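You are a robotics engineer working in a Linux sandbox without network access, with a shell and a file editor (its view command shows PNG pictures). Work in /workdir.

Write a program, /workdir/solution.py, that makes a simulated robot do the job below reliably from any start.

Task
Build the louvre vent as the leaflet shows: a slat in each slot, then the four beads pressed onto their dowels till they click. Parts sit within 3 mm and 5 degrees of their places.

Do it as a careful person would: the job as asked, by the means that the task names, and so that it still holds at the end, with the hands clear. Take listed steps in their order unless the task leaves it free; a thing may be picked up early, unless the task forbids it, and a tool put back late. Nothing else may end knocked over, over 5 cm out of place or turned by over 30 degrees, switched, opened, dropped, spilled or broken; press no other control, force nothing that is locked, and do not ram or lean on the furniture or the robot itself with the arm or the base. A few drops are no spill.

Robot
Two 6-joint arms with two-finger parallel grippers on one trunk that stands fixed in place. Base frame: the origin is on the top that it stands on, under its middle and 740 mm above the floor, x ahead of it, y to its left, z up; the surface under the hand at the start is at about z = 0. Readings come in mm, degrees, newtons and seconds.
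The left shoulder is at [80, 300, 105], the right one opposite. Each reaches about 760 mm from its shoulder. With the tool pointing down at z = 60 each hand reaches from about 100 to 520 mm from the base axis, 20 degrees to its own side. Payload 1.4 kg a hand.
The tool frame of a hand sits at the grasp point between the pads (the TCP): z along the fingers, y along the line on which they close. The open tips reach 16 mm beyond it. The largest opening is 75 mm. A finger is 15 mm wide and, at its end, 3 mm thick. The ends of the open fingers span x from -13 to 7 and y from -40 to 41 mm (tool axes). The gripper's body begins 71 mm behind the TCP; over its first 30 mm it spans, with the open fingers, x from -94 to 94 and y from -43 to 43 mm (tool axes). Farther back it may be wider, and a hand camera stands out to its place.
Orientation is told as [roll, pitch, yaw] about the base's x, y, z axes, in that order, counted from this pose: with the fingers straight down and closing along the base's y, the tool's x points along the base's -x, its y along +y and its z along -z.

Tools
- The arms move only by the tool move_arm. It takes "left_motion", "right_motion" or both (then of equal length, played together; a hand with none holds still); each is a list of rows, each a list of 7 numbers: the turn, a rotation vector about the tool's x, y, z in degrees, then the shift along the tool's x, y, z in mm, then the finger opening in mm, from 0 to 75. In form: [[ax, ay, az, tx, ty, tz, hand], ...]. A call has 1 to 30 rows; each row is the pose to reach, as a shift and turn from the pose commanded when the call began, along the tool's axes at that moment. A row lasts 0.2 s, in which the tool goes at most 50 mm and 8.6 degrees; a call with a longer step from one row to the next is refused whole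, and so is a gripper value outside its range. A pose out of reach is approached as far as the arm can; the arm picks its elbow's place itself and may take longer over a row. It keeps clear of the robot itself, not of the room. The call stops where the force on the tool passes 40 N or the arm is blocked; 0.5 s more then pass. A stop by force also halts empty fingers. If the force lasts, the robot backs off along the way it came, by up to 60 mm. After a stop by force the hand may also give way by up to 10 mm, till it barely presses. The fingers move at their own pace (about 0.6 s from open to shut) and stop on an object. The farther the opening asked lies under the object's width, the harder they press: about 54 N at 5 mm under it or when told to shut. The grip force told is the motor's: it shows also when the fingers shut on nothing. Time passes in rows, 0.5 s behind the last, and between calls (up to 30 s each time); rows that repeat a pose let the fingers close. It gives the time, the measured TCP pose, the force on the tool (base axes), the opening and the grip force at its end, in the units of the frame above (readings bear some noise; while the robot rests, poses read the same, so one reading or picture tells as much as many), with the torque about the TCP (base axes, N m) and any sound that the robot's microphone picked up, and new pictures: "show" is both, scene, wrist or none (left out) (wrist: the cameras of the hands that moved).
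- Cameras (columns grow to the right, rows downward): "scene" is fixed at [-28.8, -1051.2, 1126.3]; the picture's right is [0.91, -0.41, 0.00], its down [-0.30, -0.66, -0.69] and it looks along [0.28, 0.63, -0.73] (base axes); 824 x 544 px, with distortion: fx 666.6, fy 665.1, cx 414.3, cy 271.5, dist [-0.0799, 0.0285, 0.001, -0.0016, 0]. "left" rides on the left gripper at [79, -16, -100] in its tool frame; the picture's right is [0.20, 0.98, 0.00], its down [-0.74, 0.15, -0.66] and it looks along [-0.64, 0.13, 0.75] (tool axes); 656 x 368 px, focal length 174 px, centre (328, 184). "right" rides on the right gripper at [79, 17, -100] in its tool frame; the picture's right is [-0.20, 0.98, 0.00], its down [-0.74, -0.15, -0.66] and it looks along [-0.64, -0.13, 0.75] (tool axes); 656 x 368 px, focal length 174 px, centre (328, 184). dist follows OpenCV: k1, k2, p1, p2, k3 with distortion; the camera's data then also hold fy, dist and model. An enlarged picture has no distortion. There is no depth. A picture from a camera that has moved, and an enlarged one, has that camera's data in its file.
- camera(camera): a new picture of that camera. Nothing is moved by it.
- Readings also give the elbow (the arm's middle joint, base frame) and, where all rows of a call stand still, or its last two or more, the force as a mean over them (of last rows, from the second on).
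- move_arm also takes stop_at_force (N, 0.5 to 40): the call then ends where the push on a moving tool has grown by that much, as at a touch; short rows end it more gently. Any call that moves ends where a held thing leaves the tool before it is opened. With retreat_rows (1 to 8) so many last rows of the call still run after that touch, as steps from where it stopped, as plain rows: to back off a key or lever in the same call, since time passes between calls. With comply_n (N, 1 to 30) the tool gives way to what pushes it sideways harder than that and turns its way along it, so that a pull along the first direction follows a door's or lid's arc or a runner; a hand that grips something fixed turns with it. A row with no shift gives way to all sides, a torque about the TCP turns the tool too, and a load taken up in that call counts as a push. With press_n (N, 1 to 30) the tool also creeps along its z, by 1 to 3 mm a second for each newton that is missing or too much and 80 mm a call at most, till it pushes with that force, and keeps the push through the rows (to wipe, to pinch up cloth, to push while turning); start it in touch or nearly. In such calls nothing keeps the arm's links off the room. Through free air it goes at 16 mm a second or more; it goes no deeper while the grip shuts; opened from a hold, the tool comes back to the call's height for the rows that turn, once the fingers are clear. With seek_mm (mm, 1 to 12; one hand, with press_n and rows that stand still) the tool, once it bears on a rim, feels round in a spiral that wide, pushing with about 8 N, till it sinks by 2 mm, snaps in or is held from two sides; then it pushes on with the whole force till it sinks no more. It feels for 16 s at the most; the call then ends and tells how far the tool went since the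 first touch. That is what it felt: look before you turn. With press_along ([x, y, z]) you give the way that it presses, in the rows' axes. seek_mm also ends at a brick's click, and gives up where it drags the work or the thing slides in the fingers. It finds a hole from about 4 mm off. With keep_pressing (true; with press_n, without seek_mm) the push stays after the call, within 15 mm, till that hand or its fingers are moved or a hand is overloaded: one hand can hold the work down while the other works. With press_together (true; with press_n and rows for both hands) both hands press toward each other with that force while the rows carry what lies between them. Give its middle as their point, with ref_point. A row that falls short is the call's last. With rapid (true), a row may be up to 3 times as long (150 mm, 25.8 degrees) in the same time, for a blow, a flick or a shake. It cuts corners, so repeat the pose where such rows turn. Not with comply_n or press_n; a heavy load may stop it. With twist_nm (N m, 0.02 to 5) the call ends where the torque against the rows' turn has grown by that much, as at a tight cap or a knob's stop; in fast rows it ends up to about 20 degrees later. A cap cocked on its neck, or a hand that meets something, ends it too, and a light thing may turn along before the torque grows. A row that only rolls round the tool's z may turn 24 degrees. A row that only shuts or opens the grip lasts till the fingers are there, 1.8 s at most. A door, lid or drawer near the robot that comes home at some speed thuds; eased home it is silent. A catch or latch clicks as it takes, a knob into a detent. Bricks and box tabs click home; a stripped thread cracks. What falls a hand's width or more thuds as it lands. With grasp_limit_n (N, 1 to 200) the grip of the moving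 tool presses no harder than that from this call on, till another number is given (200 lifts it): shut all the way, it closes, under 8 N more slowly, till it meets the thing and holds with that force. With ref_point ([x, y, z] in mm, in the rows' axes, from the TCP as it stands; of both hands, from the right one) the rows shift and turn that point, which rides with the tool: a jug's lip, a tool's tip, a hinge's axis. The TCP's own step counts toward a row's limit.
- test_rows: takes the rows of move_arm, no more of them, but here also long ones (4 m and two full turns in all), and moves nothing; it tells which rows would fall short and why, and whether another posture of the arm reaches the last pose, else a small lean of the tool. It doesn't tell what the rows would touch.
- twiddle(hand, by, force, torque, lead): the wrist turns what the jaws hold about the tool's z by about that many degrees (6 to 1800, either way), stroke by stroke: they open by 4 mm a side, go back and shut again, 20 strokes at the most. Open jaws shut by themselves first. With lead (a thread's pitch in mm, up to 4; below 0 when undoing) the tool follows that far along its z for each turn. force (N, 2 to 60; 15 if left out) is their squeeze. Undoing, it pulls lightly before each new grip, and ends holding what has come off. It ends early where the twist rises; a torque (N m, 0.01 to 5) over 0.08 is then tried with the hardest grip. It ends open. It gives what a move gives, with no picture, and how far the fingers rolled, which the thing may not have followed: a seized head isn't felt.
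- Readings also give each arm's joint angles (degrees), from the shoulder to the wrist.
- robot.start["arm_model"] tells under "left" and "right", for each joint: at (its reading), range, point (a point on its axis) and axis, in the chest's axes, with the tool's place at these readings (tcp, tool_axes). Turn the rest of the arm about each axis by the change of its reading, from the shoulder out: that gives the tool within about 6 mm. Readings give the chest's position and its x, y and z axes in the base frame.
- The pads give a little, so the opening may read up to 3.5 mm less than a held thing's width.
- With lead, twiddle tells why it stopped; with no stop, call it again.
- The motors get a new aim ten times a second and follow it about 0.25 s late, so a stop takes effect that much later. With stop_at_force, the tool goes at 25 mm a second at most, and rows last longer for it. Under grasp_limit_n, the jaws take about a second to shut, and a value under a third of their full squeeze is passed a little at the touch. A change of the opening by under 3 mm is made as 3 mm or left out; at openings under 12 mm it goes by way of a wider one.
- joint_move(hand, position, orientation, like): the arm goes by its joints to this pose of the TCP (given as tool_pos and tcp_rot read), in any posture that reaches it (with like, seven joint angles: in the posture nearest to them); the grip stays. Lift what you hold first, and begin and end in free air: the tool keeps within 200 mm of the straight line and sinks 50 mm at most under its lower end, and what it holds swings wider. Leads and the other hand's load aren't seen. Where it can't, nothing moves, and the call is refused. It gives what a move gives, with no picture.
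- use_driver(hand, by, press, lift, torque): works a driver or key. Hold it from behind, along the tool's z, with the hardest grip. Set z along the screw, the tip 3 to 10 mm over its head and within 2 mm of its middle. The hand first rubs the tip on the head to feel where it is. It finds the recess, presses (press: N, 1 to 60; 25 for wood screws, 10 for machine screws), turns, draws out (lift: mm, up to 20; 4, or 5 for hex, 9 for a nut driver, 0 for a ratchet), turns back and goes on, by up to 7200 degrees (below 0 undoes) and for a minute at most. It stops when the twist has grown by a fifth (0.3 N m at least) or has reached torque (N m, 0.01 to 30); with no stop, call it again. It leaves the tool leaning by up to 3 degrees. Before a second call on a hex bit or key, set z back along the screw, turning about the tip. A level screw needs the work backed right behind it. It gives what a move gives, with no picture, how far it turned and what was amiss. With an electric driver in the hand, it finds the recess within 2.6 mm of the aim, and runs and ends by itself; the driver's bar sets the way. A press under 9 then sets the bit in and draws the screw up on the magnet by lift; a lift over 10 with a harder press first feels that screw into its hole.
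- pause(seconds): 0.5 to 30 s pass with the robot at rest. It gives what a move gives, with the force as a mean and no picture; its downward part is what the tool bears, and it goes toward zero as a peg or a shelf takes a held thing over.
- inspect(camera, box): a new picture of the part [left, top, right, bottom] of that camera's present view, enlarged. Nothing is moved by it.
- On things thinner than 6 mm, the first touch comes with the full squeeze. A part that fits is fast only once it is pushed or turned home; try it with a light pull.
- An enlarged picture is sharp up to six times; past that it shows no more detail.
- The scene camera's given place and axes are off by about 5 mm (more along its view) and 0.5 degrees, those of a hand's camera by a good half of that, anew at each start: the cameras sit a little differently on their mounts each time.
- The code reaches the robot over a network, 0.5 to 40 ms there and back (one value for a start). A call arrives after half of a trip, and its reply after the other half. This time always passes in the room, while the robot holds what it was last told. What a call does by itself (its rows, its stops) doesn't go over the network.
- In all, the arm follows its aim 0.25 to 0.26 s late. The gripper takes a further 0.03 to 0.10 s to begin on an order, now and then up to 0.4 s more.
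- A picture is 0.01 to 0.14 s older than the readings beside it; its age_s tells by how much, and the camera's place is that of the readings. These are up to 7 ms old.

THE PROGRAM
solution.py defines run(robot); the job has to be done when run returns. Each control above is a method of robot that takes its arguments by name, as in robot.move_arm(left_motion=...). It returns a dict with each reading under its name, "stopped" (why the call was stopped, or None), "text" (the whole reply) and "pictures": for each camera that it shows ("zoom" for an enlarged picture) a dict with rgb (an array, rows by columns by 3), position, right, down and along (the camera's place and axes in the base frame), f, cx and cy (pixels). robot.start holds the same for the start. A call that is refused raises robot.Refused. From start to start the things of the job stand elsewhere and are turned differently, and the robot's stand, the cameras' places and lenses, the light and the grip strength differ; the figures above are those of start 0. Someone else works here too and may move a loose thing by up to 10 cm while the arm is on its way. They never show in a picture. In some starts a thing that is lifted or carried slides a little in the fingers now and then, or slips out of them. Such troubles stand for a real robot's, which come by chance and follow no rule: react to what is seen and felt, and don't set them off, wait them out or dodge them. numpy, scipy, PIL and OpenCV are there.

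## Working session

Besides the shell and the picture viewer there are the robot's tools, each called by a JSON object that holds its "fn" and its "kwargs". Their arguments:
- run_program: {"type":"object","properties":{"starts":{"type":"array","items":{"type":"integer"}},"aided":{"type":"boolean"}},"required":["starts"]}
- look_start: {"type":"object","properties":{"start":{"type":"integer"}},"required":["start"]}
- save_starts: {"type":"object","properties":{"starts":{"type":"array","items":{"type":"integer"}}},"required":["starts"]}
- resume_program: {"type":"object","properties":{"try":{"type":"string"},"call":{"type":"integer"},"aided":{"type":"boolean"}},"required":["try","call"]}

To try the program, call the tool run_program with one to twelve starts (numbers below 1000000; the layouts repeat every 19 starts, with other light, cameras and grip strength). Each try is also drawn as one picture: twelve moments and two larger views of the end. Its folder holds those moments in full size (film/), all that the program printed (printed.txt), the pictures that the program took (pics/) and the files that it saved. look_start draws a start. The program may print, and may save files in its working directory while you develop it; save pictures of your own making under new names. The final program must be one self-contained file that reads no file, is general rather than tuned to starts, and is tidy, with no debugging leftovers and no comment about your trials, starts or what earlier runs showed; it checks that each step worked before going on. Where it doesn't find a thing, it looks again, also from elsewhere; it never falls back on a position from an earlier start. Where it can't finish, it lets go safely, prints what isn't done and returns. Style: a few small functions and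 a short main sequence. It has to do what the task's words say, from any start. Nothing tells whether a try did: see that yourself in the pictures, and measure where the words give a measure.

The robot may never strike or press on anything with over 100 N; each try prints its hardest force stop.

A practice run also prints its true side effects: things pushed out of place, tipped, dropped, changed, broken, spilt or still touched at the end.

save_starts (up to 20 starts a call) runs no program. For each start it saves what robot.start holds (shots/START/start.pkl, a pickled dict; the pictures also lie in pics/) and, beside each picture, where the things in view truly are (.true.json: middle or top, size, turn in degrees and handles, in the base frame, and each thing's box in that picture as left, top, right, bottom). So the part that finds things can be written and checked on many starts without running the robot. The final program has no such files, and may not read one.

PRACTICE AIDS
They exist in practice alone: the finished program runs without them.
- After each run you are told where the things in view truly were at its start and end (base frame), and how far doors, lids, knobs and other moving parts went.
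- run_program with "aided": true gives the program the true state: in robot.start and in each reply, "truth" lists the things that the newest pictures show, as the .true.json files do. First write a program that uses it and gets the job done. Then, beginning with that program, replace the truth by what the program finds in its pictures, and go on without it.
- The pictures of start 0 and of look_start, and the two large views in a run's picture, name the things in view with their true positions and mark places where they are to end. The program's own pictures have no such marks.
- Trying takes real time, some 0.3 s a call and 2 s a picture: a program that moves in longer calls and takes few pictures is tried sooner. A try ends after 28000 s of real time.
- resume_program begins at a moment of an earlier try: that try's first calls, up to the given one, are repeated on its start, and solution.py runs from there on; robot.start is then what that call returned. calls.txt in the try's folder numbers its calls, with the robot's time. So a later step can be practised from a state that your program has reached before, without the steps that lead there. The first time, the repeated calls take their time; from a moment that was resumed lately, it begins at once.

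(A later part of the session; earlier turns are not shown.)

```bash
cd /workdir/dev; cat p/d_kin.py p/e_arm.py p/f_plan.py
```

```text
# ---------------------------------------------------------------- arm kinematics

SHOULDER, UPPER_ARM, FOREARM, BEND, WRIST, HAND = (20, 0, 105), 264, 252.2, 13.76, 74, (43.3, 0, 166.6)
LIMITS = np.array([[-140, -88, 2, -88, -88, -118], [140, 118, 175, 88, 88, 118]])
AXES = EZ, EY, EY, EY, EX, EZ
LINKS = pose(SHOULDER), along(EZ, UPPER_ARM), along(turned(about(EY, -BEND), EZ), FOREARM), along(EZ, WRIST), pose(), pose(HAND)


def links(q):
    """The poses of the arm's links over its foot, the last being the tool's."""
    return list(itertools.accumulate((about(a, q[..., j]) @ LINKS[j] for j, a in enumerate(AXES)), np.matmul))


def joints(tool):
    """The joint angles for tool poses over the arm's foot; the elbow is straightened past its limit out of reach."""
    wrist = apply(tool, -np.array(HAND))
    heading = np.arctan2(wrist[..., 1], wrist[..., 0])
    R = about(EZ, -np.degrees(heading)) @ tool
    pitch = np.pi - np.arctan2(R[..., 0, 2], -R[..., 2, 2])
    out = np.hypot(wrist[..., 0], wrist[..., 1]) - SHOULDER[0] - WRIST * np.sin(pitch)
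    up = wrist[..., 2] - SHOULDER[2] - WRIST * np.cos(pitch)
    fold = np.arccos(np.clip((out ** 2 + up ** 2 - UPPER_ARM ** 2 - FOREARM ** 2) / (2 * UPPER_ARM * FOREARM), -1, 1))
    lean = np.arctan2(out, up) - np.arctan2(FOREARM * np.sin(fold), UPPER_ARM + FOREARM * np.cos(fold))
    elbow = np.where(fold > .3, fold + np.radians(BEND), 0)
    return np.degrees(np.stack([heading, lean, elbow, pitch - lean - elbow, -np.arcsin(R[..., 1, 2].clip(-1, 1)),
                                np.arctan2(R[..., 1, 0], R[..., 1, 1])], -1))


def leeway(q):
    return np.minimum(q - LIMITS[0], LIMITS[1] - q).min(-1)


def levers(q):
    """For each joint, the lever on which the hand's weight hangs, in metres."""
    chain = links(q)
    return np.stack([np.cross(turned(M, a), chain[-1][..., :3, 3] / 2 + chain[-2][..., :3, 3] / 2 - before[..., :3, 3])[..., 2]
                     for a, M, before in zip(AXES, chain, [pose()] + chain)], -1) / 1000


# ---------------------------------------------------------------- an arm that learns its own errors

DOWN = about(EY, 180)
FRICTION = np.array([.14, .22, .16, .62, .66, .62])  # how far each motor trails its command
PLAY = np.array([.18, .03, .03, .02, .11, .08])  # how far each link trails its motor
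QUIVER = np.array([.25, .28, .3, .65, .75, .7])
# The errors: the foot's pose, then for each joint its offset, its sag, and a rest that changes with the posture.
ERRORS = spread(10, 10, 2, .5, .5, 1, *[2] * 6, *[4] * 6, *[.2] * 6)
READING = spread(.1, .1, .1, .05, .05, .05)


class Thing:
    """A shape with its pose on the bench and the doubt about it, in its own axes."""

    def __init__(self, shape, M=pose(), doubt=READING):
        self.shape, self.pose, self.doubt = shape, M, doubt

    @property
    def solids(self):
        return placed(self.pose, self.shape.solids)

    def parts(self):
        """What can be picked up here."""
        return [self]

    def give(self, part):
        pass


class Holder(Thing):
    def __init__(self, grooves):
        self.half, self.places = 21 * grooves - 5, tuple(42 * np.arange(grooves) - 21 * (grooves - 1))
        super().__init__(holder_shape(self.half, self.places))

    def parts(self):
        return [Thing(SLAT, self.pose @ pose((0, y, 28))) for y in self.places]

    def give(self, part):
        self.places = tuple(y for y in self.places if abs(y - apply(inv(self.pose), part.pose[:3, 3])[1]) > 21)
        self.shape = holder_shape(self.half, self.places)


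class Arm:
    def __init__(self, robot, side, sign):
        self.robot, self.side, self.sign = robot, side, sign
        self.foot = pose((60, 300 * sign, 0))
        self.errors, self.doubt = np.zeros(24), ERRORS
        self.motors, self.q = np.zeros((2, 6))
        self.read(robot.start)
        self.aim, self.gap = self.motors, self.opening
        self.eye = inv(self.tool()) @ View(robot.start["pictures"][side]).camera
        self.load, self.grip, self.clicks = None, None, 0

    def read(self, reply, path=()):
        """Takes in the readings; the path that led to them tells on which side of its play each link rests."""
        for aim in path:
            self.motors = self.motors.clip(aim - 1.5 * FRICTION, aim + 1.5 * FRICTION)
            self.q = self.q.clip(self.motors - PLAY, self.motors + PLAY)
        turn = Rotation.from_euler("xyz", reply[self.side + "_tcp_rot"], degrees=True).as_rotvec(degrees=True)
        self.motors = joints(inv(self.foot) @ pose(reply[self.side + "_tool_pos"], turn) @ DOWN)
        self.q = self.q.clip(self.motors - PLAY, self.motors + PLAY)
        self.opening = reply[self.side + "_opening"]

    def bend(self, q, errors):
        return errors[..., 6:12] + errors[..., 12:18] * levers(q) + errors[..., 18:]

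    def chain(self, q, errors=None):
        errors = self.errors if errors is None else errors
        return [self.foot @ untwist(errors[..., :6]) @ M for M in links(q + self.bend(q, errors))]

    def tool(self, q=None):
        """Where the tool truly is at these joint readings."""
        return self.chain(self.q if q is None else q)[-1]

    def solve(self, tool):
        true = joints(inv(self.foot @ untwist(self.errors[:6])) @ tool)
        return true - self.bend(true - self.errors[6:12], self.errors)

    def play(self, postures, gap=None, **options):
        """Moves through the postures; gives the last reply, which is that of a stop if there was one."""
        self.gap = self.gap if gap is None else gap
        path, before = [self.aim], self.q
        for q in postures:
            steps = links(np.linspace(path[-1], q, 9))[-1]
            steps = twist(inv(steps[:-1]) @ steps[1:])
            count = 8 * max(norm(steps[:, :3], axis=1).max() / 40, norm(steps[:, 3:], axis=1).max() / 7)
            path.extend(np.linspace(path[-1], q, int(count) + 2)[1:])
        for i in range(1, len(path), 30):
            part = np.array(path[i:i + 30])
            rows = np.roll(twist(inv(links(self.aim)[-1]) @ links(part)[-1]), 3, axis=1)
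            reply = self.robot.move_arm(**{self.side + "_motion": np.c_[rows, [self.gap] * len(rows)].tolist()}, **options)
            self.read(reply, () if reply["stopped"] else part)
            self.clicks += any(sound in str(reply.get("heard")) for sound in ("snap", "click"))
            self.aim = self.motors if reply["stopped"] or "out of reach" in reply["text"] else part[-1]
            if reply["stopped"]:
                break
        keep = np.r_[np.ones(18), np.full(6, np.exp(-norm(self.q - before) / 40))]
        self.errors, self.doubt = self.errors * keep, self.doubt * np.outer(keep, keep) + ERRORS * (1 - keep ** 2)
        if self.load:
            self.load.pose = self.tool() @ self.grip
            if self.opening < 1.5:
                part, self.load = self.load, None
                raise Lost(part, "slipped out of the fingers")
        return reply

    def line(self, goal, speed=60):
        """Postures that lead the tool straight to the goal, each joint led by what its friction takes."""
        start = self.tool()
        way = twist(inv(start) @ goal)
        count = int(max(norm(way[:3]), 3 * norm(way[3:])) / speed * 5) + 2
        path = self.solve(start @ untwist(np.outer(np.linspace(0, 1, count), way)))
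        if leeway(path).min() < 0:
            raise Trouble("out of reach")
        leads = itertools.accumulate(np.diff(path, axis=0), lambda lead, step: (lead + 6 * step).clip(-FRICTION - PLAY, FRICTION + PLAY),
                                     initial=self.aim - self.q)
        return (path + list(leads))[1:]

    def slide(self, goal, speed=60, gap=None, **options):
        return self.play(self.line(goal, speed), gap, **options)

    def settle(self, goal, shake=2.5):
        """Comes to rest at a goal nearby, in free air: a fading quiver takes the joints' friction out."""
        for _ in range(3):
            q = self.solve(goal)
            quiver = np.arange(shake, .55, -.18)
            self.play([q + QUIVER * size * (-1) ** i for i, size in enumerate(quiver)] + [q])
            close = (abs(twist(inv(goal) @ self.tool())) < (1.3, 1.3, 1.3, .5, .5, .5)).all()
            self.aim = self.aim + (self.q - self.aim) * (.25 if close else .8)
            if close:
                break
        if norm(goal[:3, 3] - self.tool()[:3, 3]) > 6:
            raise Trouble(f"the {self.side} hand doesn't get there")

    def fingers(self, gap, **options):
        return self.play([self.aim] * 3, gap, **options)

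    def view(self, box=(0, 0, 656, 368)):
        return View(self.robot.inspect(camera=self.side, box=list(box))["pictures"]["zoom"])

    def find_fingers(self):
        """Finds out how the camera truly sits against the fingers."""
        M = inv(self.eye)
        mount = carried(self.eye) @ spread(3, 3, 3, .35, .35, .35) @ carried(self.eye).T
        score, x, _ = locate(self.view((164, 130, 492, 314)), hand_shape(round(self.opening, 1)), M, mount, [])
        if score > .6:
            self.eye = inv(M @ untwist(x))
        return score > .6

    def hiders(self, things):
        camera = self.tool() @ self.eye
        return placed(inv(self.eye), hand_shape(round(self.opening, 1)).solids) + placed(inv(camera), [s for t in things for s in t.solids])

    def see(self, view, thing, others, least=.45):
        """Fits a thing that is not in this hand, and learns from it where the arm and the thing are."""
        tool = self.tool()
        to_thing = carried(inv(thing.pose) @ tool)
        effect = -to_thing @ twist(inv(tool) @ self.chain(self.q, self.errors + .01 * np.eye(24))[-1]).T / .01
        doubt = effect @ self.doubt @ effect.T + thing.doubt + to_thing @ READING @ to_thing.T
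        M = inv(tool @ self.eye) @ thing.pose
        score, x, left = locate(view, thing.shape, M, doubt, self.hiders(others))
        if score < least:
            return 0
        gain, own = self.doubt @ effect.T @ inv(doubt), thing.doubt @ inv(doubt)
        self.errors, self.doubt = self.errors + gain @ x, self.doubt - gain @ (doubt - left) @ gain.T
        if thing.doubt.any():
            thing.pose = self.tool() @ self.eye @ M @ untwist(x)
            thing.doubt = thing.doubt - own @ (doubt - left) @ own.T
        if self.load:
            self.load.pose = self.tool() @ self.grip
        return score

    def see_load(self, view, others, margin=.1):
        """Fits the thing in this hand. That it has turned or slid between the pads has to fit better by a margin."""
        own, hiders, best = carried(inv(self.grip) @ along(EZ, 9)), self.hiders(others), (.4,)
        for slide, swivel, odds in (.6, .6, 0), (.6, 10, margin), (6, 8, 1.5 * margin):
            if best[0] < .9 - odds:
                doubt = own @ spread(slide, .3, slide, .6, swivel, .3) @ own.T
                score, x, _ = locate(view, self.load.shape, inv(self.eye) @ self.grip, doubt, hiders)
                best = max(best, (score - odds, x), key=lambda fit: fit[0])
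        if best[1:]:
            self.grip = self.grip @ untwist(best[1])
            self.load.pose = self.tool() @ self.grip
        return bool(best[1:])


# ---------------------------------------------------------------- choosing grips and ways

FIXTURES = [np.array([[0, 0, 1, 4.]])] + [solid(grid((x - r, x + r), (y - r, y + r), (0, 170)))
                                          for x, y, r in ((0, 0, 55), (60, 300, 45), (60, -300, 45))]
HOVER, DETOUR = 42, 6  # the height over a grip; what a hand-over costs
# Where a part belongs, at what height over that it meets the frame, and the stages of its way in.
Seat = collections.namedtuple("Seat", "shape pose entry stages")


def hand_at(seat, grip, height, slope=0, shift=0):
    """The tool's pose with the part's near end at a height over the way in, the part sloping and shifted toward that end."""
    end = np.sign(grip[..., 0, :1])
    corner = seat.shape.half * (end * EX - EZ)
    return seat.pose @ pose(corner + end * shift * EX + (seat.entry + height) * EZ, end * slope * EY) @ pose(-corner) @ inv(grip)


@functools.cache
def hand_bulk(opening, sign):
    """The hand with its camera and wrist, with a margin: its solids, and points on them."""
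    wide = max(51, opening / 2 + 31)
    parts = [grid(np.linspace(-98, 15, 4), np.linspace(-wide, wide, 4), (-53, -95)), grid((-85, 0), (-42, 42), (-95, -215)),
             grid((58, 102), np.add((-22, 22), -17 * sign), (-80, -130))]
    fingers = [grid(np.linspace(back, 7, 3), np.multiply(SIDES, opening / 2 + out), [z])
               for z, back, out in np.r_[np.linspace(*FINGER[:2], 4), np.linspace(*FINGER[1:], 3)[1:]]]
    return hand_shape(opening).solids[:4] + [solid(part) for part in parts], np.concatenate(parts + fingers)


def width_in(shape, grip):
    return 2 * shape.half[abs(grip[1, :3]).argmax()]


def gap_for(shape, grip):
    """The opening that takes the thing with some room."""
    return max(width_in(shape, grip) + 9, 18)


@functools.cache
def grips_of(shape):
    """The ways to hold a bar, as its poses in the tool's axes, and how awkward each is."""
    grips, costs = [], []
    for roll, flip, offset, tilt in grid(range(0, 360, 90), (0, 180), shape.offsets, range(-30, 51, 10)):
        half = shape.half[1 if roll % 180 else 2]
        depth = min(13, 2 * half - 1.5 - 7 * abs(np.sin(np.radians(tilt))))
        grips.append(pose((0, 0, 16), (0, tilt, 0)) @ pose((-offset, 0, half - depth)) @ DOWN @ about(EX, roll) @ about(EZ, flip))
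        costs.append((tilt / 30) ** 2 + ((offset - shape.offsets[0]) / 40) ** 2 + (3 if roll % 180 else 0))
    return np.array(grips), np.array(costs)


def room(bench, arm, tools, gap, skip=(), load=False):
    """How far the hand, and with it its load if asked, stays from everything else at these tool poses."""
    things = [t for t in bench.things if t not in skip and t is not arm.load]
    other = bench.other(arm)
    solids, points = hand_bulk(round(gap), arm.sign)
    if load and arm.load:
        points = np.r_[points, apply(arm.grip, arm.load.shape.edges["at"][::6])]
    around = FIXTURES + [s for t in things for s in t.solids]
    around += [] if other in skip else placed(other.tool(), hand_bulk(round(other.opening), other.sign)[0])
    marks = np.concatenate([apply(t.pose, t.shape.edges["at"][::7]) for t in things] + [[(0, 0, -999)]])
    shoulder, elbow = (M[:, None, :3, 3] for M in arm.chain(arm.solve(tools))[:2])
    points = apply(tools, points)
    upper_arm = shoulder + (elbow - shoulder) * (((points - shoulder) * (elbow - shoulder)).sum(-1, keepdims=True) / UPPER_ARM ** 2).clip(0, 1)
    return np.min([clearance(points, around), clearance(apply(inv(tools), marks), solids), norm(points - upper_arm, axis=-1).min(1) - 48], axis=0)


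def strain(bench, arm, stations, gap, skip=()):
    """For each row of tool poses that the hand has to pass, how tight it is; infinite where it can't be done."""
    spare = leeway(arm.solve(stations)).min(1)
    cost, can = np.full(len(stations), np.inf), spare > 3
    if can.any():
        free = room(bench, arm, stations[can, 0], gap, skip)
        cost[can] = np.where(free > .5, 4 * np.exp(-spare[can] / 6) + 4 * np.exp(-free.clip(0) / 3), np.inf)
    return cost + bench.whim * RANDOM.random(len(cost))


def picking(bench, arm, thing):
    """The cost of taking the thing up with each of its grips."""
    grips, cost = grips_of(thing.shape)
    tools = thing.pose @ inv(grips)
    cost = np.where(abs(tools[:, 2, 1]) < .75, cost, np.inf) + 3 * abs(tools[:, 2, 1])
    stations = np.stack([along(EZ, up) @ tools for up in (0, HOVER)], 1)
    gaps = np.array([gap_for(thing.shape, grip) for grip in grips])
    for gap in set(gaps):
        some = (gaps == gap) & (tools[:, 2, 2] < -.4) & np.isfinite(cost)
        cost[(gaps == gap) & ~some] = np.inf
        cost[some] += strain(bench, arm, stations[some], gap, [bench.other(arm)])
    return cost


def placing(bench, arm, shape, grips, seat, skip=()):
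    """The cost of putting a thing held by each grip at its seat, for each of its turns that look alike."""
    ways = (grips[:, None] @ shape.alike).reshape(-1, 4, 4)
    cost = np.full(len(ways), np.inf)
    some = (abs(ways[:, 1, 1]) > .95) & (ways[:, 2, 2] < -.4)
    stations = np.stack([hand_at(seat, ways[some], *stage) for stage in seat.stages[::-1]], 1)
    cost[some] = strain(bench, arm, stations, 2 * shape.half[1] + 8, [bench.other(arm), *skip])
    cost += (shape is SLAT) * (5 * ways[:, 0, 2]) ** 2
    return cost.reshape(len(grips), -1)


def onward(bench, arm, shape, seat, skip=()):
    """The cost of placing the thing from each grip, and that of passing it to the other hand first."""
    grips, cost = grips_of(shape)
    own, other = (placing(bench, hand, shape, grips, seat, skip).min(1) for hand in (arm, bench.other(arm)))
    return own, DETOUR + cost + min((cost + other).min(), DETOUR + (cost + own).min())


def plan_pick(bench, arms, sources, seat):
    """The cheapest way to get a part for the seat: the arm, where the part is, the part and the grip."""
    best = (np.inf,)
    for arm in arms:
        rest = np.minimum(*onward(bench, arm, seat.shape, seat, sources * (len(sources) == 1)))
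        for source, part in ((source, part) for source in sources for part in source.parts() if part.shape is seat.shape):
            cost = picking(bench, arm, part) + rest + norm(part.pose[:3, 3] - seat.pose[:3, 3]) / 500
            best = min(best, (cost.min(), arm, source, part, grips_of(seat.shape)[0][cost.argmin()]), key=lambda plan: plan[0])
    if np.isinf(best[0]):
        raise Trouble(f"no {seat.shape.name} can be reached")
    return best[1:]


MEETINGS = np.array([pose((x, y, z), (0, 0, yaw)) @ about(EX, roll) for x, y, z, yaw, roll in
                     grid((240, 300, 360), (-50, 0, 50), (150, 210), (-20, 0, 20, 160, 180, 200), range(0, 360, 30))])


def plan_meeting(bench, giver, seat):
    """Where the other hand can best take the giver's load, and with which grip."""
    taker, thing = bench.other(giver), giver.load
    grips, cost = grips_of(thing.shape)
    cost = cost + np.minimum(*onward(bench, taker, thing.shape, seat, [thing]))
    solids, points = hand_bulk(round(giver.opening + 12), giver.sign)
    for i, grip in enumerate(grips):
        own_solids, own_points = hand_bulk(round(gap_for(thing.shape, grip)), taker.sign)
        M = np.array([giver.grip @ inv(grip) @ along(EZ, -back) for back in (0, 20)])
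        free = min(clearance(apply(M, own_points), solids + placed(giver.grip, thing.shape.solids)).min() + 2,
                   clearance(apply(inv(M), points), own_solids).min())
        cost[i] += np.inf if free < 5 else 4 * np.exp(-free / 8)
    giving = strain(bench, giver, MEETINGS[:, None] @ inv(giver.grip) @ along(EZ, [0, -HOVER]), giver.opening + 12, [taker])
    places, best = np.argsort(giving)[:min(250, np.isfinite(giving).sum())], (np.inf,)
    for i in np.argsort(cost)[:40]:
        if cost[i] < best[0] and len(places):
            stations = MEETINGS[places, None] @ inv(grips[i]) @ along(EZ, [0, -HOVER])
            total = cost[i] + giving[places] + strain(bench, taker, stations, gap_for(thing.shape, grips[i]), [giver, thing])
            best = min(best, (total.min(), MEETINGS[places[total.argmin()]], grips[i]), key=lambda plan: plan[0])
    if np.isinf(best[0]):
        raise Trouble(f"the hands can't pass the {thing.shape.name}")
    return best[1:]


def plan_look(bench, arm, point, turn, distance):
    """A pose within reach that points the tool at a place, as near as can be to the wanted turn and distance."""
    changes = RANDOM.normal(size=(1200, 6)) * np.linspace(0, 1.5, 1200)[:, None]
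    tools = pose(point, turn + changes[:, :3] * 30) @ DOWN @ pose(changes[:, 3:] * (.5, .5, 0) * distance)
    tools = tools @ along(EZ, -distance - abs(changes[:, 5]) * 120)
    cost = norm(changes, axis=1) + strain(bench, arm, along(EZ, [-25, 0]) @ tools[:, None], 40) + 9 * (tools[:, 2, 3] < 95)
    if np.isinf(cost.min()):
        raise Trouble("there is no place to look from")
    return tools[cost.argmin()]


def plan_press(bench, spot):
    """The arm and the tool pose that best set the shut fingertips on a spot, against its z."""
    yaw, tilt = grid(range(0, 360, 30), range(-30, 31, 10)).T
    tools = spot @ about(EZ, yaw) @ about(EY, tilt) @ DOWN @ along(EZ, -16)
    stations = along(spot[:3, 2], [12, 35]) @ tools[:, None]
    costs = np.array([(tilt / 15) ** 2 + strain(bench, arm, stations, 0, [bench.other(arm)]) + norm(arm.tool() - spot) / 400 for arm in bench.arms])
    if np.isinf(costs.min()):
        raise Trouble("no hand can press there")
    i, k = np.unravel_index(costs.argmin(), costs.shape)
    return bench.arms[i], tools[k]


def plan_aside(bench, arm):
    """A free place on the bench to lay the load down."""
    shape = arm.load.shape
    rest = min(about(EX, [0, 90, 180, 270]), key=lambda roll: (roll @ inv(arm.grip))[2, 2])
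    rest = along(EZ, abs(rest[2, :3]) @ shape.half) @ rest
    x, y, yaw = grid(range(150, 520, 40), range(-520, 521, 40), range(0, 360, 30)).T
    places = along(EX, x) @ along(EY, y) @ about(EZ, yaw) @ rest
    solids = FIXTURES[1:] + [s for t in bench.things if t is not arm.load for s in t.solids]
    places = places[clearance(apply(places, np.linspace(-EX, EX, 9) * shape.half), solids) > 55]
    stations = along(EZ, [2, HOVER]) @ places[:, None] @ inv(arm.grip)
    cost = strain(bench, arm, stations, gap_for(shape, arm.grip)) + norm(places[:, :3, 3] - arm.load.pose[:3, 3], axis=1) / 200
    if np.isinf(cost.min(initial=np.inf)):
        raise Trouble("there is no free place on the bench")
    return places[cost.argmin()]


def plan_way(bench, arm, goal):
    """Postures from here to the goal posture, in an arch just wide enough to clear everything."""
    count = int(abs(goal - arm.q).max() / 4) + 6
    t = (1 - np.cos(np.linspace(0, np.pi, count)))[:, None] / 2
    arches = [(0, -height, -height * ahead, 0, 0, 0) for height, ahead in grid((0, 6, 14, 25, 40), (0, .6, -.6))]
    best = (-np.inf,)
    for arch in arches + list(RANDOM.normal((0, -20, 0, 0, 0, 0), 15, (60, 6))):
        way = (arm.q + (goal - arm.q) * t + np.sin(np.pi * t) ** .7 * arch).clip(LIMITS[0] + 1, LIMITS[1] - 1)
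        tools = arm.tool(way)
        free = room(bench, arm, tools, max(arm.gap, arm.opening), load=True)
        need = np.minimum(*[free[end] - 3 + .25 * norm(tools[:, :3, 3] - tools[end, :3, 3], axis=1) for end in (0, -1)])
        best = max(best, ((free - need.clip(max=22)).min(), free.min() - min(free[0], free[-1], 3), way[1:]), key=lambda plan: plan[0])
        if best[0] >= 0:
            break
    if best[1] < -3:
        raise Trouble("there is no free way")
    return best[2]
```

```bash
cd /workdir/dev; cat p/g_bench.py p/h_skills.py p/i_main.py
```

```text
# ---------------------------------------------------------------- getting about and finding things

LYING = spread(8, 8, .3, .3, .3, 2)
LOOKOUTS = [(x, s * y) for x, y in ((250, 600), (300, 120), (480, 400), (300, 380), (480, 120)) for s in SIDES]


class Bench:
    """The arms and what is known of the things: those in place, those found elsewhere and those to be looked for."""

    def __init__(self, robot):
        self.robot, self.arms = robot, [Arm(robot, "left", 1), Arm(robot, "right", -1)]
        self.frame, self.fixed, self.loose, self.lost = None, [], [], []
        self.whim = 0  # how much chance goes into the plans, so that one that failed isn't simply repeated

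    @property
    def things(self):
        return self.fixed + self.loose

    @property
    def clicks(self):
        return sum(arm.clicks for arm in self.arms)

    def other(self, arm):
        return self.arms[arm is self.arms[0]]

    def around(self, arm, *skip):
        """All that may hide something from this arm's camera."""
        other = self.other(arm)
        return [t for t in self.things if t not in skip] + [Thing(hand_shape(round(other.opening)), other.tool())]

    def lose(self, thing):
        if thing in self.loose:
            self.loose.remove(thing)
            self.lost.append(thing)


def travel(bench, arm, goal, gap=None):
    """Goes to a posture or a tool pose through free air."""
    goal = arm.solve(goal) if goal.ndim > 1 else goal
    if abs(goal - arm.aim).max() > 2 and arm.play(plan_way(bench, arm, goal), gap)["stopped"]:
        raise Trouble(f"the {arm.side} arm was stopped on its way")


def park(bench, arm):
    travel(bench, arm, np.array([85 * arm.sign, -8, 105, 78, 0, 0]))


def look_at(bench, arm, point, turn=(0, 0, 0), distance=90):
    park(bench, bench.other(arm))
    travel(bench, arm, plan_look(bench, arm, point, turn, distance), 18)


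def overview(bench, place):
    """Pictures, each with its camera's pose: the scene with the arms parked, or with one hand looking down on a place."""
    pictures = []
    with contextlib.suppress(Trouble):
        if place is None:
            for arm in bench.arms:
                park(bench, arm)
        else:
            arm = bench.arms[int(place[1] < 0)]
            look_at(bench, arm, (*place, 0), (0, 0, 0), 170)
            pictures = [(arm.view(), arm.tool() @ arm.eye)] if bench.frame else []
    view = View(bench.robot.inspect(camera="scene", box=[0, 0, 824, 544])["pictures"]["zoom"])
    return pictures + [(view, view.camera)]


def vacant(bench, shape, M):
    """Whether no known thing already stands there."""
    points = apply(M, shape.edges["at"][::4] * .8)[:, None]
    return (clearance(points, [s for t in bench.things for s in t.solids] + FIXTURES[1:]) < 0).mean() < .2


def sightings(bench, thing, view, camera):
    """Where in a picture the thing may be resting on the bench: for each place a score, a pose and its doubt."""
    hiders = placed(inv(camera), [s for t in bench.things for s in t.solids])
    yaws = np.degrees(np.arctan2(thing.pose[1, 0], thing.pose[0, 0])) + np.arange(-90, 90, 2.5)
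    for pattern in thing.shape.patterns:
        own, rest = carried(inv(pattern.rest)), pattern.rest
        doubt = own @ spread(pattern.slack, pattern.slack, 2 + pattern.slack / 5, .4, .4, 1.5) @ own.T
        for M in [M for M in spots(view, camera, pattern, yaws) if vacant(bench, thing.shape, M @ rest)][:7]:
            score, x, _ = locate(view, thing.shape, inv(camera) @ M @ rest, doubt, hiders)
            M = M @ untwist(inv(own) @ x * (1, 1, 0, 0, 0, 1)) @ rest
            yield score * view.shows(apply(inv(camera) @ M, thing.shape.edges["at"])).mean(), M, own @ LYING @ own.T


def survey(bench):
    """Looks for each lost thing till it shows clearly: from above where it seems to be, then all over the bench."""
    pictures, visited = overview(bench, None) if bench.lost else [], []
    for thing in list(bench.lost):
        found = []
        for k, picture in enumerate(pictures, 1):
            found = sorted([*found, *sightings(bench, thing, *picture)], key=lambda sighting: -sighting[0])
            if found and found[0][0] > thing.shape.sure:
                break
            hints = [M[:2, 3] for score, M, _ in found[:3] if score > .55] + LOOKOUTS
            places = [place for place in hints if all(norm(np.subtract(place, old)) > 90 for old in visited)]
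            if k == len(pictures) and places:
                visited.append(places[0])
                pictures += overview(bench, places[0])
        if found and found[0][0] > .7 * thing.shape.sure:
            thing.pose, thing.doubt = found[0][1:]
            bench.lost.remove(thing)
            bench.loose.append(thing)


def calibrate(bench, arm, frame):
    """Looks at the frame from several sides, so that the arm learns where it truly is, and which way the slots slant."""
    scores = []
    for turn in itertools.islice(itertools.cycle([(0, 0, 0), (30, 0, 0), (0, -15, -70 * arm.sign), (-20, -20, 30 * arm.sign)]), 8):
        look_at(bench, arm, apply(frame.pose, (0, 50 * arm.sign, FRAME_TOP)), turn)
        view, others = arm.view(), bench.around(arm, frame)
        if not bench.frame:
            frame.pose = max(frame.pose @ about(EZ, [0, 180]), key=lambda M: copy.copy(arm).see(view, Thing(FRAME, M, frame.doubt), others))
        scores.append(arm.see(view, frame, others, least=.6))
        bench.frame = frame if any(scores) else bench.frame
        if np.count_nonzero(scores) == 3:
            return
    raise Trouble(f"the {arm.side} hand's camera doesn't make out the frame")


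def get_bearings(bench):
    """Finds the frame and the leaflet, calibrates the arms and finds the parts."""
    for arm in bench.arms:
        arm.slide(along(EZ, 15) @ arm.tool(), gap=50)
        park(bench, arm)
        any(arm.find_fingers() for _ in range(2))
    frame = Thing(FRAME)
    bench.lost = [Thing(LEAFLET), frame]
    survey(bench)
    if frame in bench.lost:
        raise Trouble("the frame is not to be seen")
    bench.fixed, bench.loose = bench.loose, []
    frame.doubt = 0 * LYING
    for arm in sorted(bench.arms, key=lambda arm: norm(arm.foot - frame.pose)):
        calibrate(bench, arm, frame)
    bench.lost = [Holder(5), Holder(4)] + [Thing(shape) for shape in (LONG_BEAD, LONG_BEAD, SHORT_BEAD, SHORT_BEAD)]
    survey(bench)


# ---------------------------------------------------------------- handling parts

def sight(bench, arm, thing):
    if not arm.see(arm.view(), thing, bench.around(arm, thing)):
        raise Lost(thing, "is not where it was")


def inspect_load(bench, arm):
    if not any(arm.see_load(arm.view(), bench.around(arm, arm.load)) for _ in range(2)):
        raise Trouble(f"the {arm.load.shape.name} doesn't show in the hand")


def close_in(bench, arm, source, part, grip, back):
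    """Comes at a part by sight of what it is in, and shuts the fingers on it; or else draws back."""
    def tool_at(distance):
        return along(back, distance) @ source.pose @ hold
    hold, gap = inv(source.pose) @ part.pose @ inv(grip), gap_for(part.shape, grip)
    arm.slide(tool_at(24), gap=gap)
    sight(bench, arm, source)
    arm.settle(tool_at(20))
    if not arm.slide(tool_at(0), 25, stop_at_force=20)["stopped"]:
        arm.settle(tool_at(0), 1.5)
        arm.fingers(0)
        if -4.5 < arm.opening - width_in(part.shape, grip) < 2.5:
            arm.load, arm.grip = part, grip
            return
        arm.fingers(max(gap, arm.opening + 8))
    arm.slide(tool_at(HOVER))
    raise Lost(source, "couldn't be gripped")


def let_go(arm, back):
    """Opens the fingers and draws them back."""
    gap, arm.load = gap_for(arm.load.shape, arm.grip), None
    arm.fingers(gap)
    arm.slide(along(back, 35) @ arm.tool())


def take(bench, sources, seat):
    """Picks up a part for the seat, and gives the arm that holds it."""
    arm, source, part, grip = plan_pick(bench, bench.arms, sources, seat)
    park(bench, bench.other(arm))
    travel(bench, arm, along(EZ, HOVER + 15) @ part.pose @ inv(grip), gap_for(part.shape, grip))
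    sight(bench, arm, source)
    arm, source, part, grip = plan_pick(bench, [arm], [source], seat)
    travel(bench, arm, along(EZ, HOVER) @ part.pose @ inv(grip))
    close_in(bench, arm, source, part, grip, EZ)
    if part is not source:
        source.give(part)
        bench.loose.append(part)
    arm.slide(along(EZ, HOVER + 8) @ arm.tool())
    inspect_load(bench, arm)
    return arm


def set_aside(bench, arm):
    """Lays the load down at a free place."""
    part, place = arm.load, plan_aside(bench, arm)
    travel(bench, arm, along(EZ, HOVER) @ place @ inv(arm.grip))
    arm.slide(place @ inv(arm.grip), 25, stop_at_force=15)
    let_go(arm, EZ)
    part.pose, part.doubt = place, spread(3, 3, 3, 1, 1, 1)


def hand_over(bench, giver, seat):
    """Passes the load to the other hand, and gives that arm."""
    taker, part = bench.other(giver), giver.load
    meeting, grip = plan_meeting(bench, giver, seat)
    travel(bench, giver, meeting @ inv(giver.grip))
    inspect_load(bench, giver)
    travel(bench, taker, part.pose @ inv(grip) @ along(EZ, -HOVER - 10), gap_for(part.shape, grip))
    part.doubt = spread(4, 4, 4, 2, 2, 2)
    sight(bench, taker, part)
    close_in(bench, taker, part, part, grip, -(part.pose @ inv(grip))[:3, 2])
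    let_go(giver, -giver.tool()[:3, 2])
    park(bench, giver)
    inspect_load(bench, taker)
    return taker


def misfit(shape, goal, M):
    """For both ends of a part, how far they are from where the goal has them: along it, beside it and above it."""
    ends = shape.half * [(-.8, 0, -1), (.8, 0, -1)]
    return (apply(inv(goal) @ M, ends) - ends).T


def gauge(bench, arm, goal, margin=None):
    """How far the load is from where this tool pose would have it. With a margin, its place in the hand is checked, too."""
    view, meant = arm.view(), goal @ arm.grip
    if margin and not arm.see_load(view, bench.around(arm, arm.load), margin):
        raise Trouble(f"the {arm.load.shape.name} doesn't show in the hand")
    if not arm.see(view, bench.frame, bench.around(arm, bench.frame)):
        raise Trouble("the frame doesn't show")
    return misfit(arm.load.shape, meant, arm.load.pose)


def slot_in(bench, arm, seat):
    """Dips the slat's near end into its slot, leans it on the slot's end, then lowers the other end."""
    dip, slope, shift = seat.stages[1]
    for height, allowed in zip((13, 7, 4, 3.5, 3, 2.5), (0, 0, 1.2, 1.2, 1.4, 1.8)):
        goal = hand_at(seat, arm.grip, height, slope, shift)
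        arm.slide(goal, 20)
        if (abs(gauge(bench, arm, goal)).T < allowed * np.array([1.5, 1, 2])).all():
            dipping = [(height, slope, shift) for height in (1, -1, -3.5, dip)]
            for stage in dipping + [(dip, slope, 1.8), (dip, slope / 2, 1.8), (dip, slope / 4, 1.8), (dip, 0, 1.8), (dip - 3, 0, 0)]:
                arm.slide(hand_at(seat, arm.grip, *stage), 15, stop_at_force=25)
            return True


def peg_on(bench, arm, seat):
    """Brings the bead to rest just over its dowels."""
    for height, allowed in zip((10, 4, 4, 4, 4, 4), (0, .8, .8, 1, 1.2, 1.5)):
        goal = hand_at(seat, arm.grip, height)
        arm.settle(goal)
        if norm(gauge(bench, arm, goal, .1)[:2], axis=0).max() < allowed:
            return True


def offer(bench, arm, seat):
    """Lines the load up with its seat by sight, and lowers it in; or else draws it back."""
    park(bench, bench.other(arm))
    travel(bench, arm, hand_at(seat, arm.grip, *seat.stages[0]))
    gauge(bench, arm, arm.tool(), .1)
    try:
        if (slot_in if seat.shape is SLAT else peg_on)(bench, arm, seat):
            goal = hand_at(seat, arm.grip, *seat.stages[-1])
            arm.slide(goal, 20, stop_at_force=20)
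            off = gauge(bench, arm, goal, .17)
            if abs(off[:2]).max() < 4.5 and off[2].max() < (10 if seat.shape is SLAT else 4.5):
                return
        raise Trouble(f"the {seat.shape.name} didn't go in")
    except Trouble:
        height = apply(inv(seat.pose), (arm.tool() @ arm.grip)[:3, 3])[2]
        arm.slide(along(seat.pose[:3, 2], seat.entry + 25 - height) @ arm.tool(), 30)
        raise


def heights_in(bench, arm, part, seat):
    """Looks at a part that was let go, and tells how far its ends stand above the seat."""
    look_at(bench, arm, seat.pose[:3, 3], (0, 0, 0), 75)
    view = arm.view()
    part.pose, part.doubt = seat.pose @ along(EZ, 2), spread(1.5, 1, 7, 2, 2, .7)
    arm.see(view, bench.frame, bench.around(arm, bench.frame))
    if not arm.see(view, part, bench.around(arm, part)):
        raise Lost(part, "is not in its seat")
    off = misfit(seat.shape, seat.pose, part.pose)
    if abs(off[:2]).max() > 3.5 or off[2].max() > seat.entry - 5:
        raise Trouble(f"the {seat.shape.name} lies beside its seat")
    return off[2]


def press(bench, spot, give, force):
    """Pushes with the shut fingertips on a spot that should give way by so much."""
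    arm, tool = plan_press(bench, spot)
    up = spot[:3, 2]
    park(bench, bench.other(arm))
    travel(bench, arm, along(up, 35) @ tool, 0)
    arm.see(arm.view(), bench.frame, bench.around(arm, bench.frame))
    arm.settle(along(up, 12) @ tool)
    arm.slide(along(up, -give - force * .7) @ tool, 10, stop_at_force=force)
    arm.slide(along(up, 35) @ tool)


def drive_home(bench, arm, part, seat, clicks):
    """Presses a bead till it clicks, and a slat if it has stuck on its way down."""
    for force in 25, 32, 38, None:
        heights = heights_in(bench, arm, part, seat)
        if heights.max() < 2.8 and (seat.shape is SLAT or bench.clicks > clicks):
            return
        if force and seat.shape is SLAT:
            press(bench, part.pose @ pose((30 * np.sign(heights[1] - heights[0]), 0, 18)), heights.mean(), force / 2)
        elif force:
            press(bench, seat.pose @ along(EZ, 7), 1, force)
    raise Trouble(f"the {seat.shape.name} doesn't go home")


# ---------------------------------------------------------------- the job

LEAN = pose((0, .25, .6), (1.9, 0, 0))  # how a slat settles in its slots


def seats_in(frame):
    """All places to be filled, in the leaflet's order. A stage is a height, a slope and a shift."""
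    slots = [frame @ pose((0, y, FRAME_TOP), (SLANT, 0, 0)) @ along(EZ, -24.4) for y in SLOT_YS]
    return ([Seat(SLAT, M, 42.4, [(25, 0, -30), (-7.5, 6, -2.5), (-32,)]) for M in slots]
            + [Seat(LONG_BEAD, frame @ pose((s * 76.5, 0, 46), (0, 0, 90)), 10, [(25,), (-6,)]) for s in (1, -1)]
            + [Seat(SHORT_BEAD, frame @ pose((0, s * 177, 46)), 10, [(25,), (-6,)]) for s in SIDES])


def clear_frame(bench):
    """Takes out what lies loose in the frame's opening."""
    for part in list(bench.loose):
        if part.shape in (LONG_BEAD, SHORT_BEAD) and (abs(apply(inv(bench.frame.pose), part.pose[:3, 3])) < (65, 165, 30)).all():
            set_aside(bench, take(bench, [part], Seat(part.shape, part.pose, 60, [(0,)])))


def regrip(bench, arm, seat):
    """Passes the load from hand to hand till one holds it so that it can go into the seat, and gives that arm."""
    for patience in 3, 6, 12, 100:
        costs = placing(bench, arm, seat.shape, arm.grip[None], seat)[0]
        if costs.min() < onward(bench, arm, seat.shape, seat)[1].min() + patience:
            arm.grip = arm.grip @ seat.shape.alike[costs.argmin()]
            return arm
        arm = hand_over(bench, arm, seat)
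    raise Trouble(f"no hand gets a fit grip on the {seat.shape.name}")


def fit(bench, seat):
    """One attempt at filling a seat, from wherever the last one left off."""
    arm = next((arm for arm in bench.arms if arm.load), None)
    if not arm:
        survey(bench)
        clear_frame(bench)
        arm = take(bench, [t for t in bench.loose if any(part.shape is seat.shape for part in t.parts())], seat)
    arm = regrip(bench, arm, seat)
    part, clicks = arm.load, bench.clicks
    offer(bench, arm, seat)
    let_go(arm, seat.pose[:3, 2])
    drive_home(bench, arm, part, seat, clicks)
    bench.loose.remove(part)
    bench.frame.shape = bench.frame.shape.plus(part.shape, inv(bench.frame.pose) @ seat.pose @ (LEAN if part.shape is SLAT else pose()))


def fill(bench, seat, attempts=7):
    for attempt in range(attempts):
        bench.whim = attempt
        try:
            return fit(bench, seat)
        except Trouble as trouble:
            if attempt == attempts - 1:
                raise
            print("Trying again:", trouble)
            if isinstance(trouble, Lost) and not any(arm.load is trouble.thing for arm in bench.arms):
                bench.lose(trouble.thing)


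def wind_up(bench):
    """Lays down what is still held, and takes the hands away."""
    for arm in bench.arms:
        for step in (set_aside,) * bool(arm.load) + (park,):
            try:
                step(bench, arm)
            except (Trouble, bench.robot.Refused) as trouble:
                print(f"The {arm.side} arm stays where it is:", trouble)


def run(robot):
    bench, to_do = Bench(robot), [f"slat {k}" for k in range(1, 10)] + [f"{size} bead {k}" for size in ("long", "short") for k in (1, 2)]
    try:
        get_bearings(bench)
        for seat in seats_in(bench.frame.pose):
            fill(bench, seat)
            to_do.pop(0)
    except (Trouble, robot.Refused) as trouble:
        print(f"Stopped, as {trouble}. Not done:", ", ".join(to_do))
    wind_up(bench)
```

```bash
cd /workdir/dev; cat exp4.py dbg.py hook.py ed.py lg.sh show.py slips.py; ls; ls /workdir /workdir/runs; df -h /workdir | tail -1
```

```text
import os; os.environ['OMP_NUM_THREADS']='1'
import sys; sys.path.insert(0,'/workdir/dev')
from hook import *
cv2.setNumThreads(1)
S=build()
def run(robot):
    R,st=hook(S,robot); S.print=lambda *a:(S.log('PRINT',*a),print(f"c{st['calls']}",*a))
    gb=S.get_bearings
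    def g(b): gb(b); S.log('FOUND',[(t.shape.name,np.round(S.twist(t.pose)[[0,1,5]]).astype(int).tolist()) for t in b.things],[t.shape.name for t in b.lost])
    S.get_bearings=g
    try: S.run(R)
    except Exception as e:
        if not isinstance(e,S.Trouble): S.log(traceback.format_exc()[-900:])
        print('FAIL',e)
    print(st['calls'],round(time.time()-st['t0']))
import sys,pickle,time,glob,os
sys.path.insert(0,'/workdir/dev')
import cv2,numpy as np
np.set_printoptions(precision=2,suppress=True,linewidth=170)
def source(upto='z'): return ''.join(open(f).read() for f in sorted(glob.glob('/workdir/dev/p/*.py')) if os.path.basename(f)[0]<=upto)
def build(upto='z'):
    import types; m=types.ModuleType('sol'); src=source(upto); fn=f'/tmp/sol_{os.getpid()}.py'; open(fn,'w').write(src); exec(compile(src,fn,'exec'),m.__dict__); return m
def load(f): return pickle.load(open(f,'rb'))
def mont(ims,cols,out,size=None):
    if size: ims=[cv2.resize(i,size,interpolation=cv2.INTER_AREA) for i in ims]
    h=max(i.shape[0] for i in ims); w=max(i.shape[1] for i in ims)
    rows=(len(ims)+cols-1)//cols; M=np.zeros((rows*h,cols*w,3),np.uint8)
    for k,i in enumerate(ims): M[k//cols*h:k//cols*h+i.shape[0],k%cols*w:k%cols*w+i.shape[1]]=i
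    cv2.imwrite(out if '/' in out else '/workdir/v/'+out,M[...,::-1])
def draw(S,view,items,hiders=(),k=1,gamma=.75,text=None,r=10):
    im=cv2.resize((255*(view.rgb/255)**gamma).astype('u1'),None,fx=k,fy=k,interpolation=cv2.INTER_CUBIC)
    for (shape,M),col in zip(items,[(255,0,255),(0,255,255),(255,255,0),(0,0,255)]*5):
        for u in S.visible(view,shape,M,list(hiders))[1]: cv2.circle(im,(int(u[0]*k*16-8),int(u[1]*k*16-8)),r,col,-1,cv2.LINE_AA,4)
    if text: cv2.putText(im,text,(4,im.shape[0]-6),0,.5,(255,255,0),1,cv2.LINE_AA)
    return im
from dbg import *
import traceback
def hook(S,robot,keep=True):
    """Logs everything to log.txt; keeps each fit in ov/."""
    os.makedirs('ov',exist_ok=True); st=dict(n=0,calls=0,t0=time.time(),pic=0,depth=0); loc=S.locate; V=S.View.__init__; f=open('log.txt','w')
    def log(*a): print(f"c{st['calls']}",' '*st['depth'],*a,file=f,flush=True)
    S.log=log
    def vinit(s,p):
        V(s,p); st['pic']+=1; s.id=st['pic']
        if keep: pickle.dump({k:(cv2.imencode('.png',v)[1] if k=='rgb' else v) for k,v in p.items()},open(f"ov/p{s.id}.pkl",'wb'))
    S.View.__init__=vinit
    def locate(view,shape,M,doubt,hiders):
        s,x,c=out=loc(view,shape,M,doubt,hiders); st['n']+=1; who=sys._getframe(1).f_code.co_name
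        if who!='sightings' or s>.7: log(f"L{st['n']} p{view.id} {who} {shape.name} {s:.2f}",' '.join(f'{v:.1f}' for v in x),*(['@',np.round((view.camera@M)[:2,3])] if who=='sightings' else []))
        if keep and (who!='sightings' or s>.7): pickle.dump((view.id,shape.name,getattr(shape,'patterns',None) and [tuple(p) for p in shape.patterns],shape.edges if shape.name in('hand','holder','frame') else None,shape.solids,M,doubt,list(hiders),out),open(f"ov/{st['n']}.pkl",'wb'))
        return out
    S.locate=locate
    def desc(a):
        if isinstance(a,S.Arm): return a.side
        if isinstance(a,S.Thing): return f'{a.shape.name}@{np.round(a.pose[:3,3]).astype(int).tolist()}'
        if isinstance(a,S.Seat): return f'seat {a.shape.name}@{np.round(a.pose[:3,3]).astype(int).tolist()}'
        if isinstance(a,np.ndarray) and a.shape==(4,4): return str(np.round(S.twist(a)).astype(int).tolist())
        if isinstance(a,np.ndarray) and a.size<8: return str(np.round(a,1).tolist()).replace(' ','')
        if isinstance(a,tuple): return ' '.join(map(desc,a))
        if isinstance(a,(float,np.floating)): return f'{a:.2f}'
        if isinstance(a,(bool,np.bool_,int,str)): return str(a)
        return ''
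    def wrap(name,res):
        fn=getattr(S,name,None)
        if not fn: return
        def g(*a,**k):
            if not res: log('>',name,*filter(None,map(desc,a)),f't{time.time()-st["t0"]:.0f}'); st['depth']+=1
            try: r=fn(*a,**k)
            except S.Trouble as e:
                if not getattr(e,'told',0): log('!! TROUBLE',name,e); e.told=1
                raise
            finally:
                if not res: st['depth']-=1
            if res: log('=',name,desc(r),*([desc(a[1])] if name=='search' else []))
            return r
        setattr(S,name,g)
    for n in 'take hand_over offer calibrate survey press fill recover set_aside clear_frame drive_home overview hunt slot_in peg_on wind_up'.split(): wrap(n,False)
    for n in 'plan_pick plan_meeting misfit'.split(): wrap(n,True)
    class R:
        start=robot.start; Refused=robot.Refused
        def __getattr__(s,k):
            fn=getattr(robot,k)
            def g(**kw):
                r=fn(**kw); st['calls']+=1; st['last']=r
                if r.get('stopped'): log('STOP',r['stopped'][:110])
                for l in r['text'].split('\n'):
                    if any(w in l.lower() for w in('short','reach','hear')): log('TXT',l[:200])
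                if k=='move_arm':
                    side='left' if 'left_motion' in kw else 'right'; F=np.array(r[side+'_wrist_force'])
                    if np.linalg.norm(F)>18: log('F',side,F)
                return r
            return g
    return R(),st
def sub(f,a,b,n=1):
    f='/workdir/dev/p/'+[g for g in __import__('os').listdir('/workdir/dev/p') if g.startswith(f)][0]
    s=open(f).read(); assert a in s,(f,a[:60]); open(f,'w').write(s.replace(a,b,n))
def cut(f,a,b,new):
    """replace from the start of a up to the start of b (or the end)"""
    f='/workdir/dev/p/'+[g for g in __import__('os').listdir('/workdir/dev/p') if g.startswith(f)][0]
    s=open(f).read(); i=s.index(a); j=s.index(b,i+1) if b else len(s); open(f,'w').write(s[:i]+new+s[j:])
#!/bin/bash
# lg.sh run from to [exclude-regex]
grep -vE "sightings${4:+|$4}" /workdir/runs/$1/log.txt | grep -vE '> (survey|clear_frame)' | awk -v a=$2 -v b=$3 '{n=substr($1,2)+0; if(n>=a && n<=b) print}' | sed -E 's/ +/ /g; s/-?0\.0\b/0/g' | cut -c1-${W:-120}
from dbg import *
S=build('c')
def view(run,i):
    p=load(glob.glob(f'/workdir/runs/{run}/ov/p{i}.pkl')[0]); return S.View({**p,'rgb':cv2.imdecode(p['rgb'],1)})
def get(run,n):
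    i,nm,pat,edges,solids,M,doubt,hid,out=load(glob.glob(f'/workdir/runs/{run}/ov/{n}.pkl')[0])
    if edges is None: sh=getattr(S,nm.upper().replace(' ','_'))
    else: sh=S.Shape(nm); sh.edges,sh.solids=edges,solids
    return view(run,i),sh,M,doubt,hid,out
if __name__=='__main__':
    ims=[]; k=float(os.environ.get('K',1)); crop=eval(os.environ.get('C','None'))
    for n in sys.argv[2:]:
        if n[0]=='p': im=draw(S,view(sys.argv[1],n[1:]),[],k=k); s=0
        else:
            its=[get(sys.argv[1],m) for m in n.split('+')]; v,sh,M,doubt,hid,(s,x,c)=its[0]
            im=draw(S,v,[],k=k)
            for (v,sh,M,doubt,hid,(s,x,c)),col in zip(its,[(255,0,255),(0,255,255),(255,255,0)]):
                for u in S.visible(v,sh,M@S.untwist(x*(not os.environ.get('P'))),hid)[1]: cv2.circle(im,(int(u[0]*k*16-8),int(u[1]*k*16-8)),8 if k==1 else 12,col,-1,cv2.LINE_AA,4)
        if crop: im=np.ascontiguousarray(im[int(crop[1]*k):int(crop[3]*k),int(crop[0]*k):int(crop[2]*k)])
        cv2.putText(im,f'{n} {s:.2f}',(4,im.shape[0]-6),0,.5,(255,255,0),1,cv2.LINE_AA); ims.append(im)
    mont(ims,max(1,min(len(ims),1700//ims[0].shape[1])),'a.png')
import sys,re,glob,collections
for d in sorted(glob.glob(f'/workdir/runs/{sys.argv[1]}*')):
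    P=collections.OrderedDict(); ctx=''; last=None
    for l in open(d+'/log.txt'):
        m=re.search(r'> (\w+)',l)
        if m: ctx=m[1]
        m=re.match(r'c(\d+) +L(\d+) p(\d+) see_load ([a-z ]+) (\S+) (.*)',l)
        if m: P.setdefault(m[3],[]).append((m[1],m[2],ctx,m[4],float(m[5]),[float(v) for v in m[6].split()]))
    for p,f in P.items():
        s=[e[4] for e in f]; k=max(range(len(s)),key=lambda i:s[i]-(0,.1,.15)[i]*(1.7 if f[0][2]=='slot_in' else 1))
        if k or s[0]<float(sys.argv[2]): print(d[-7:],'c'+f[0][0],'L'+f[k][1],f[0][2],f[0][3],s,k,[f[k][5][i] for i in (0,2,4)])
V.pkl
V2.pkl
V3.pkl
__pycache__
ana5.py
bundle.py
bundle2.py
bundle3.py
dbg.py
ed.py
errm.py
exp1.py
exp2.py
exp3.py
exp4.py
exp5.py
fing.py
fing2.py
fric.py
hook.py
lg.sh
mont.py
p
reach.py
seats.txt
show.py
slips.py
t1.py
t2.py
t3.py
t4.py
t5.py
t6.py
t7.py
t8.py
t9.py
truth.py
vis.py
xlib.py
/workdir:
dev
dump.py
pics
runs
shots
solution.py
start0
v

/workdir/runs:
014_start0
014_start2
014_start3
014_start6
019_start0
019_start2
019_start3
019_start6
020_start1
020_start10
020_start11
020_start3
020_start4
020_start5
020_start7
020_start8
/dev/vda        252G  3.9G   78G   5% /
```

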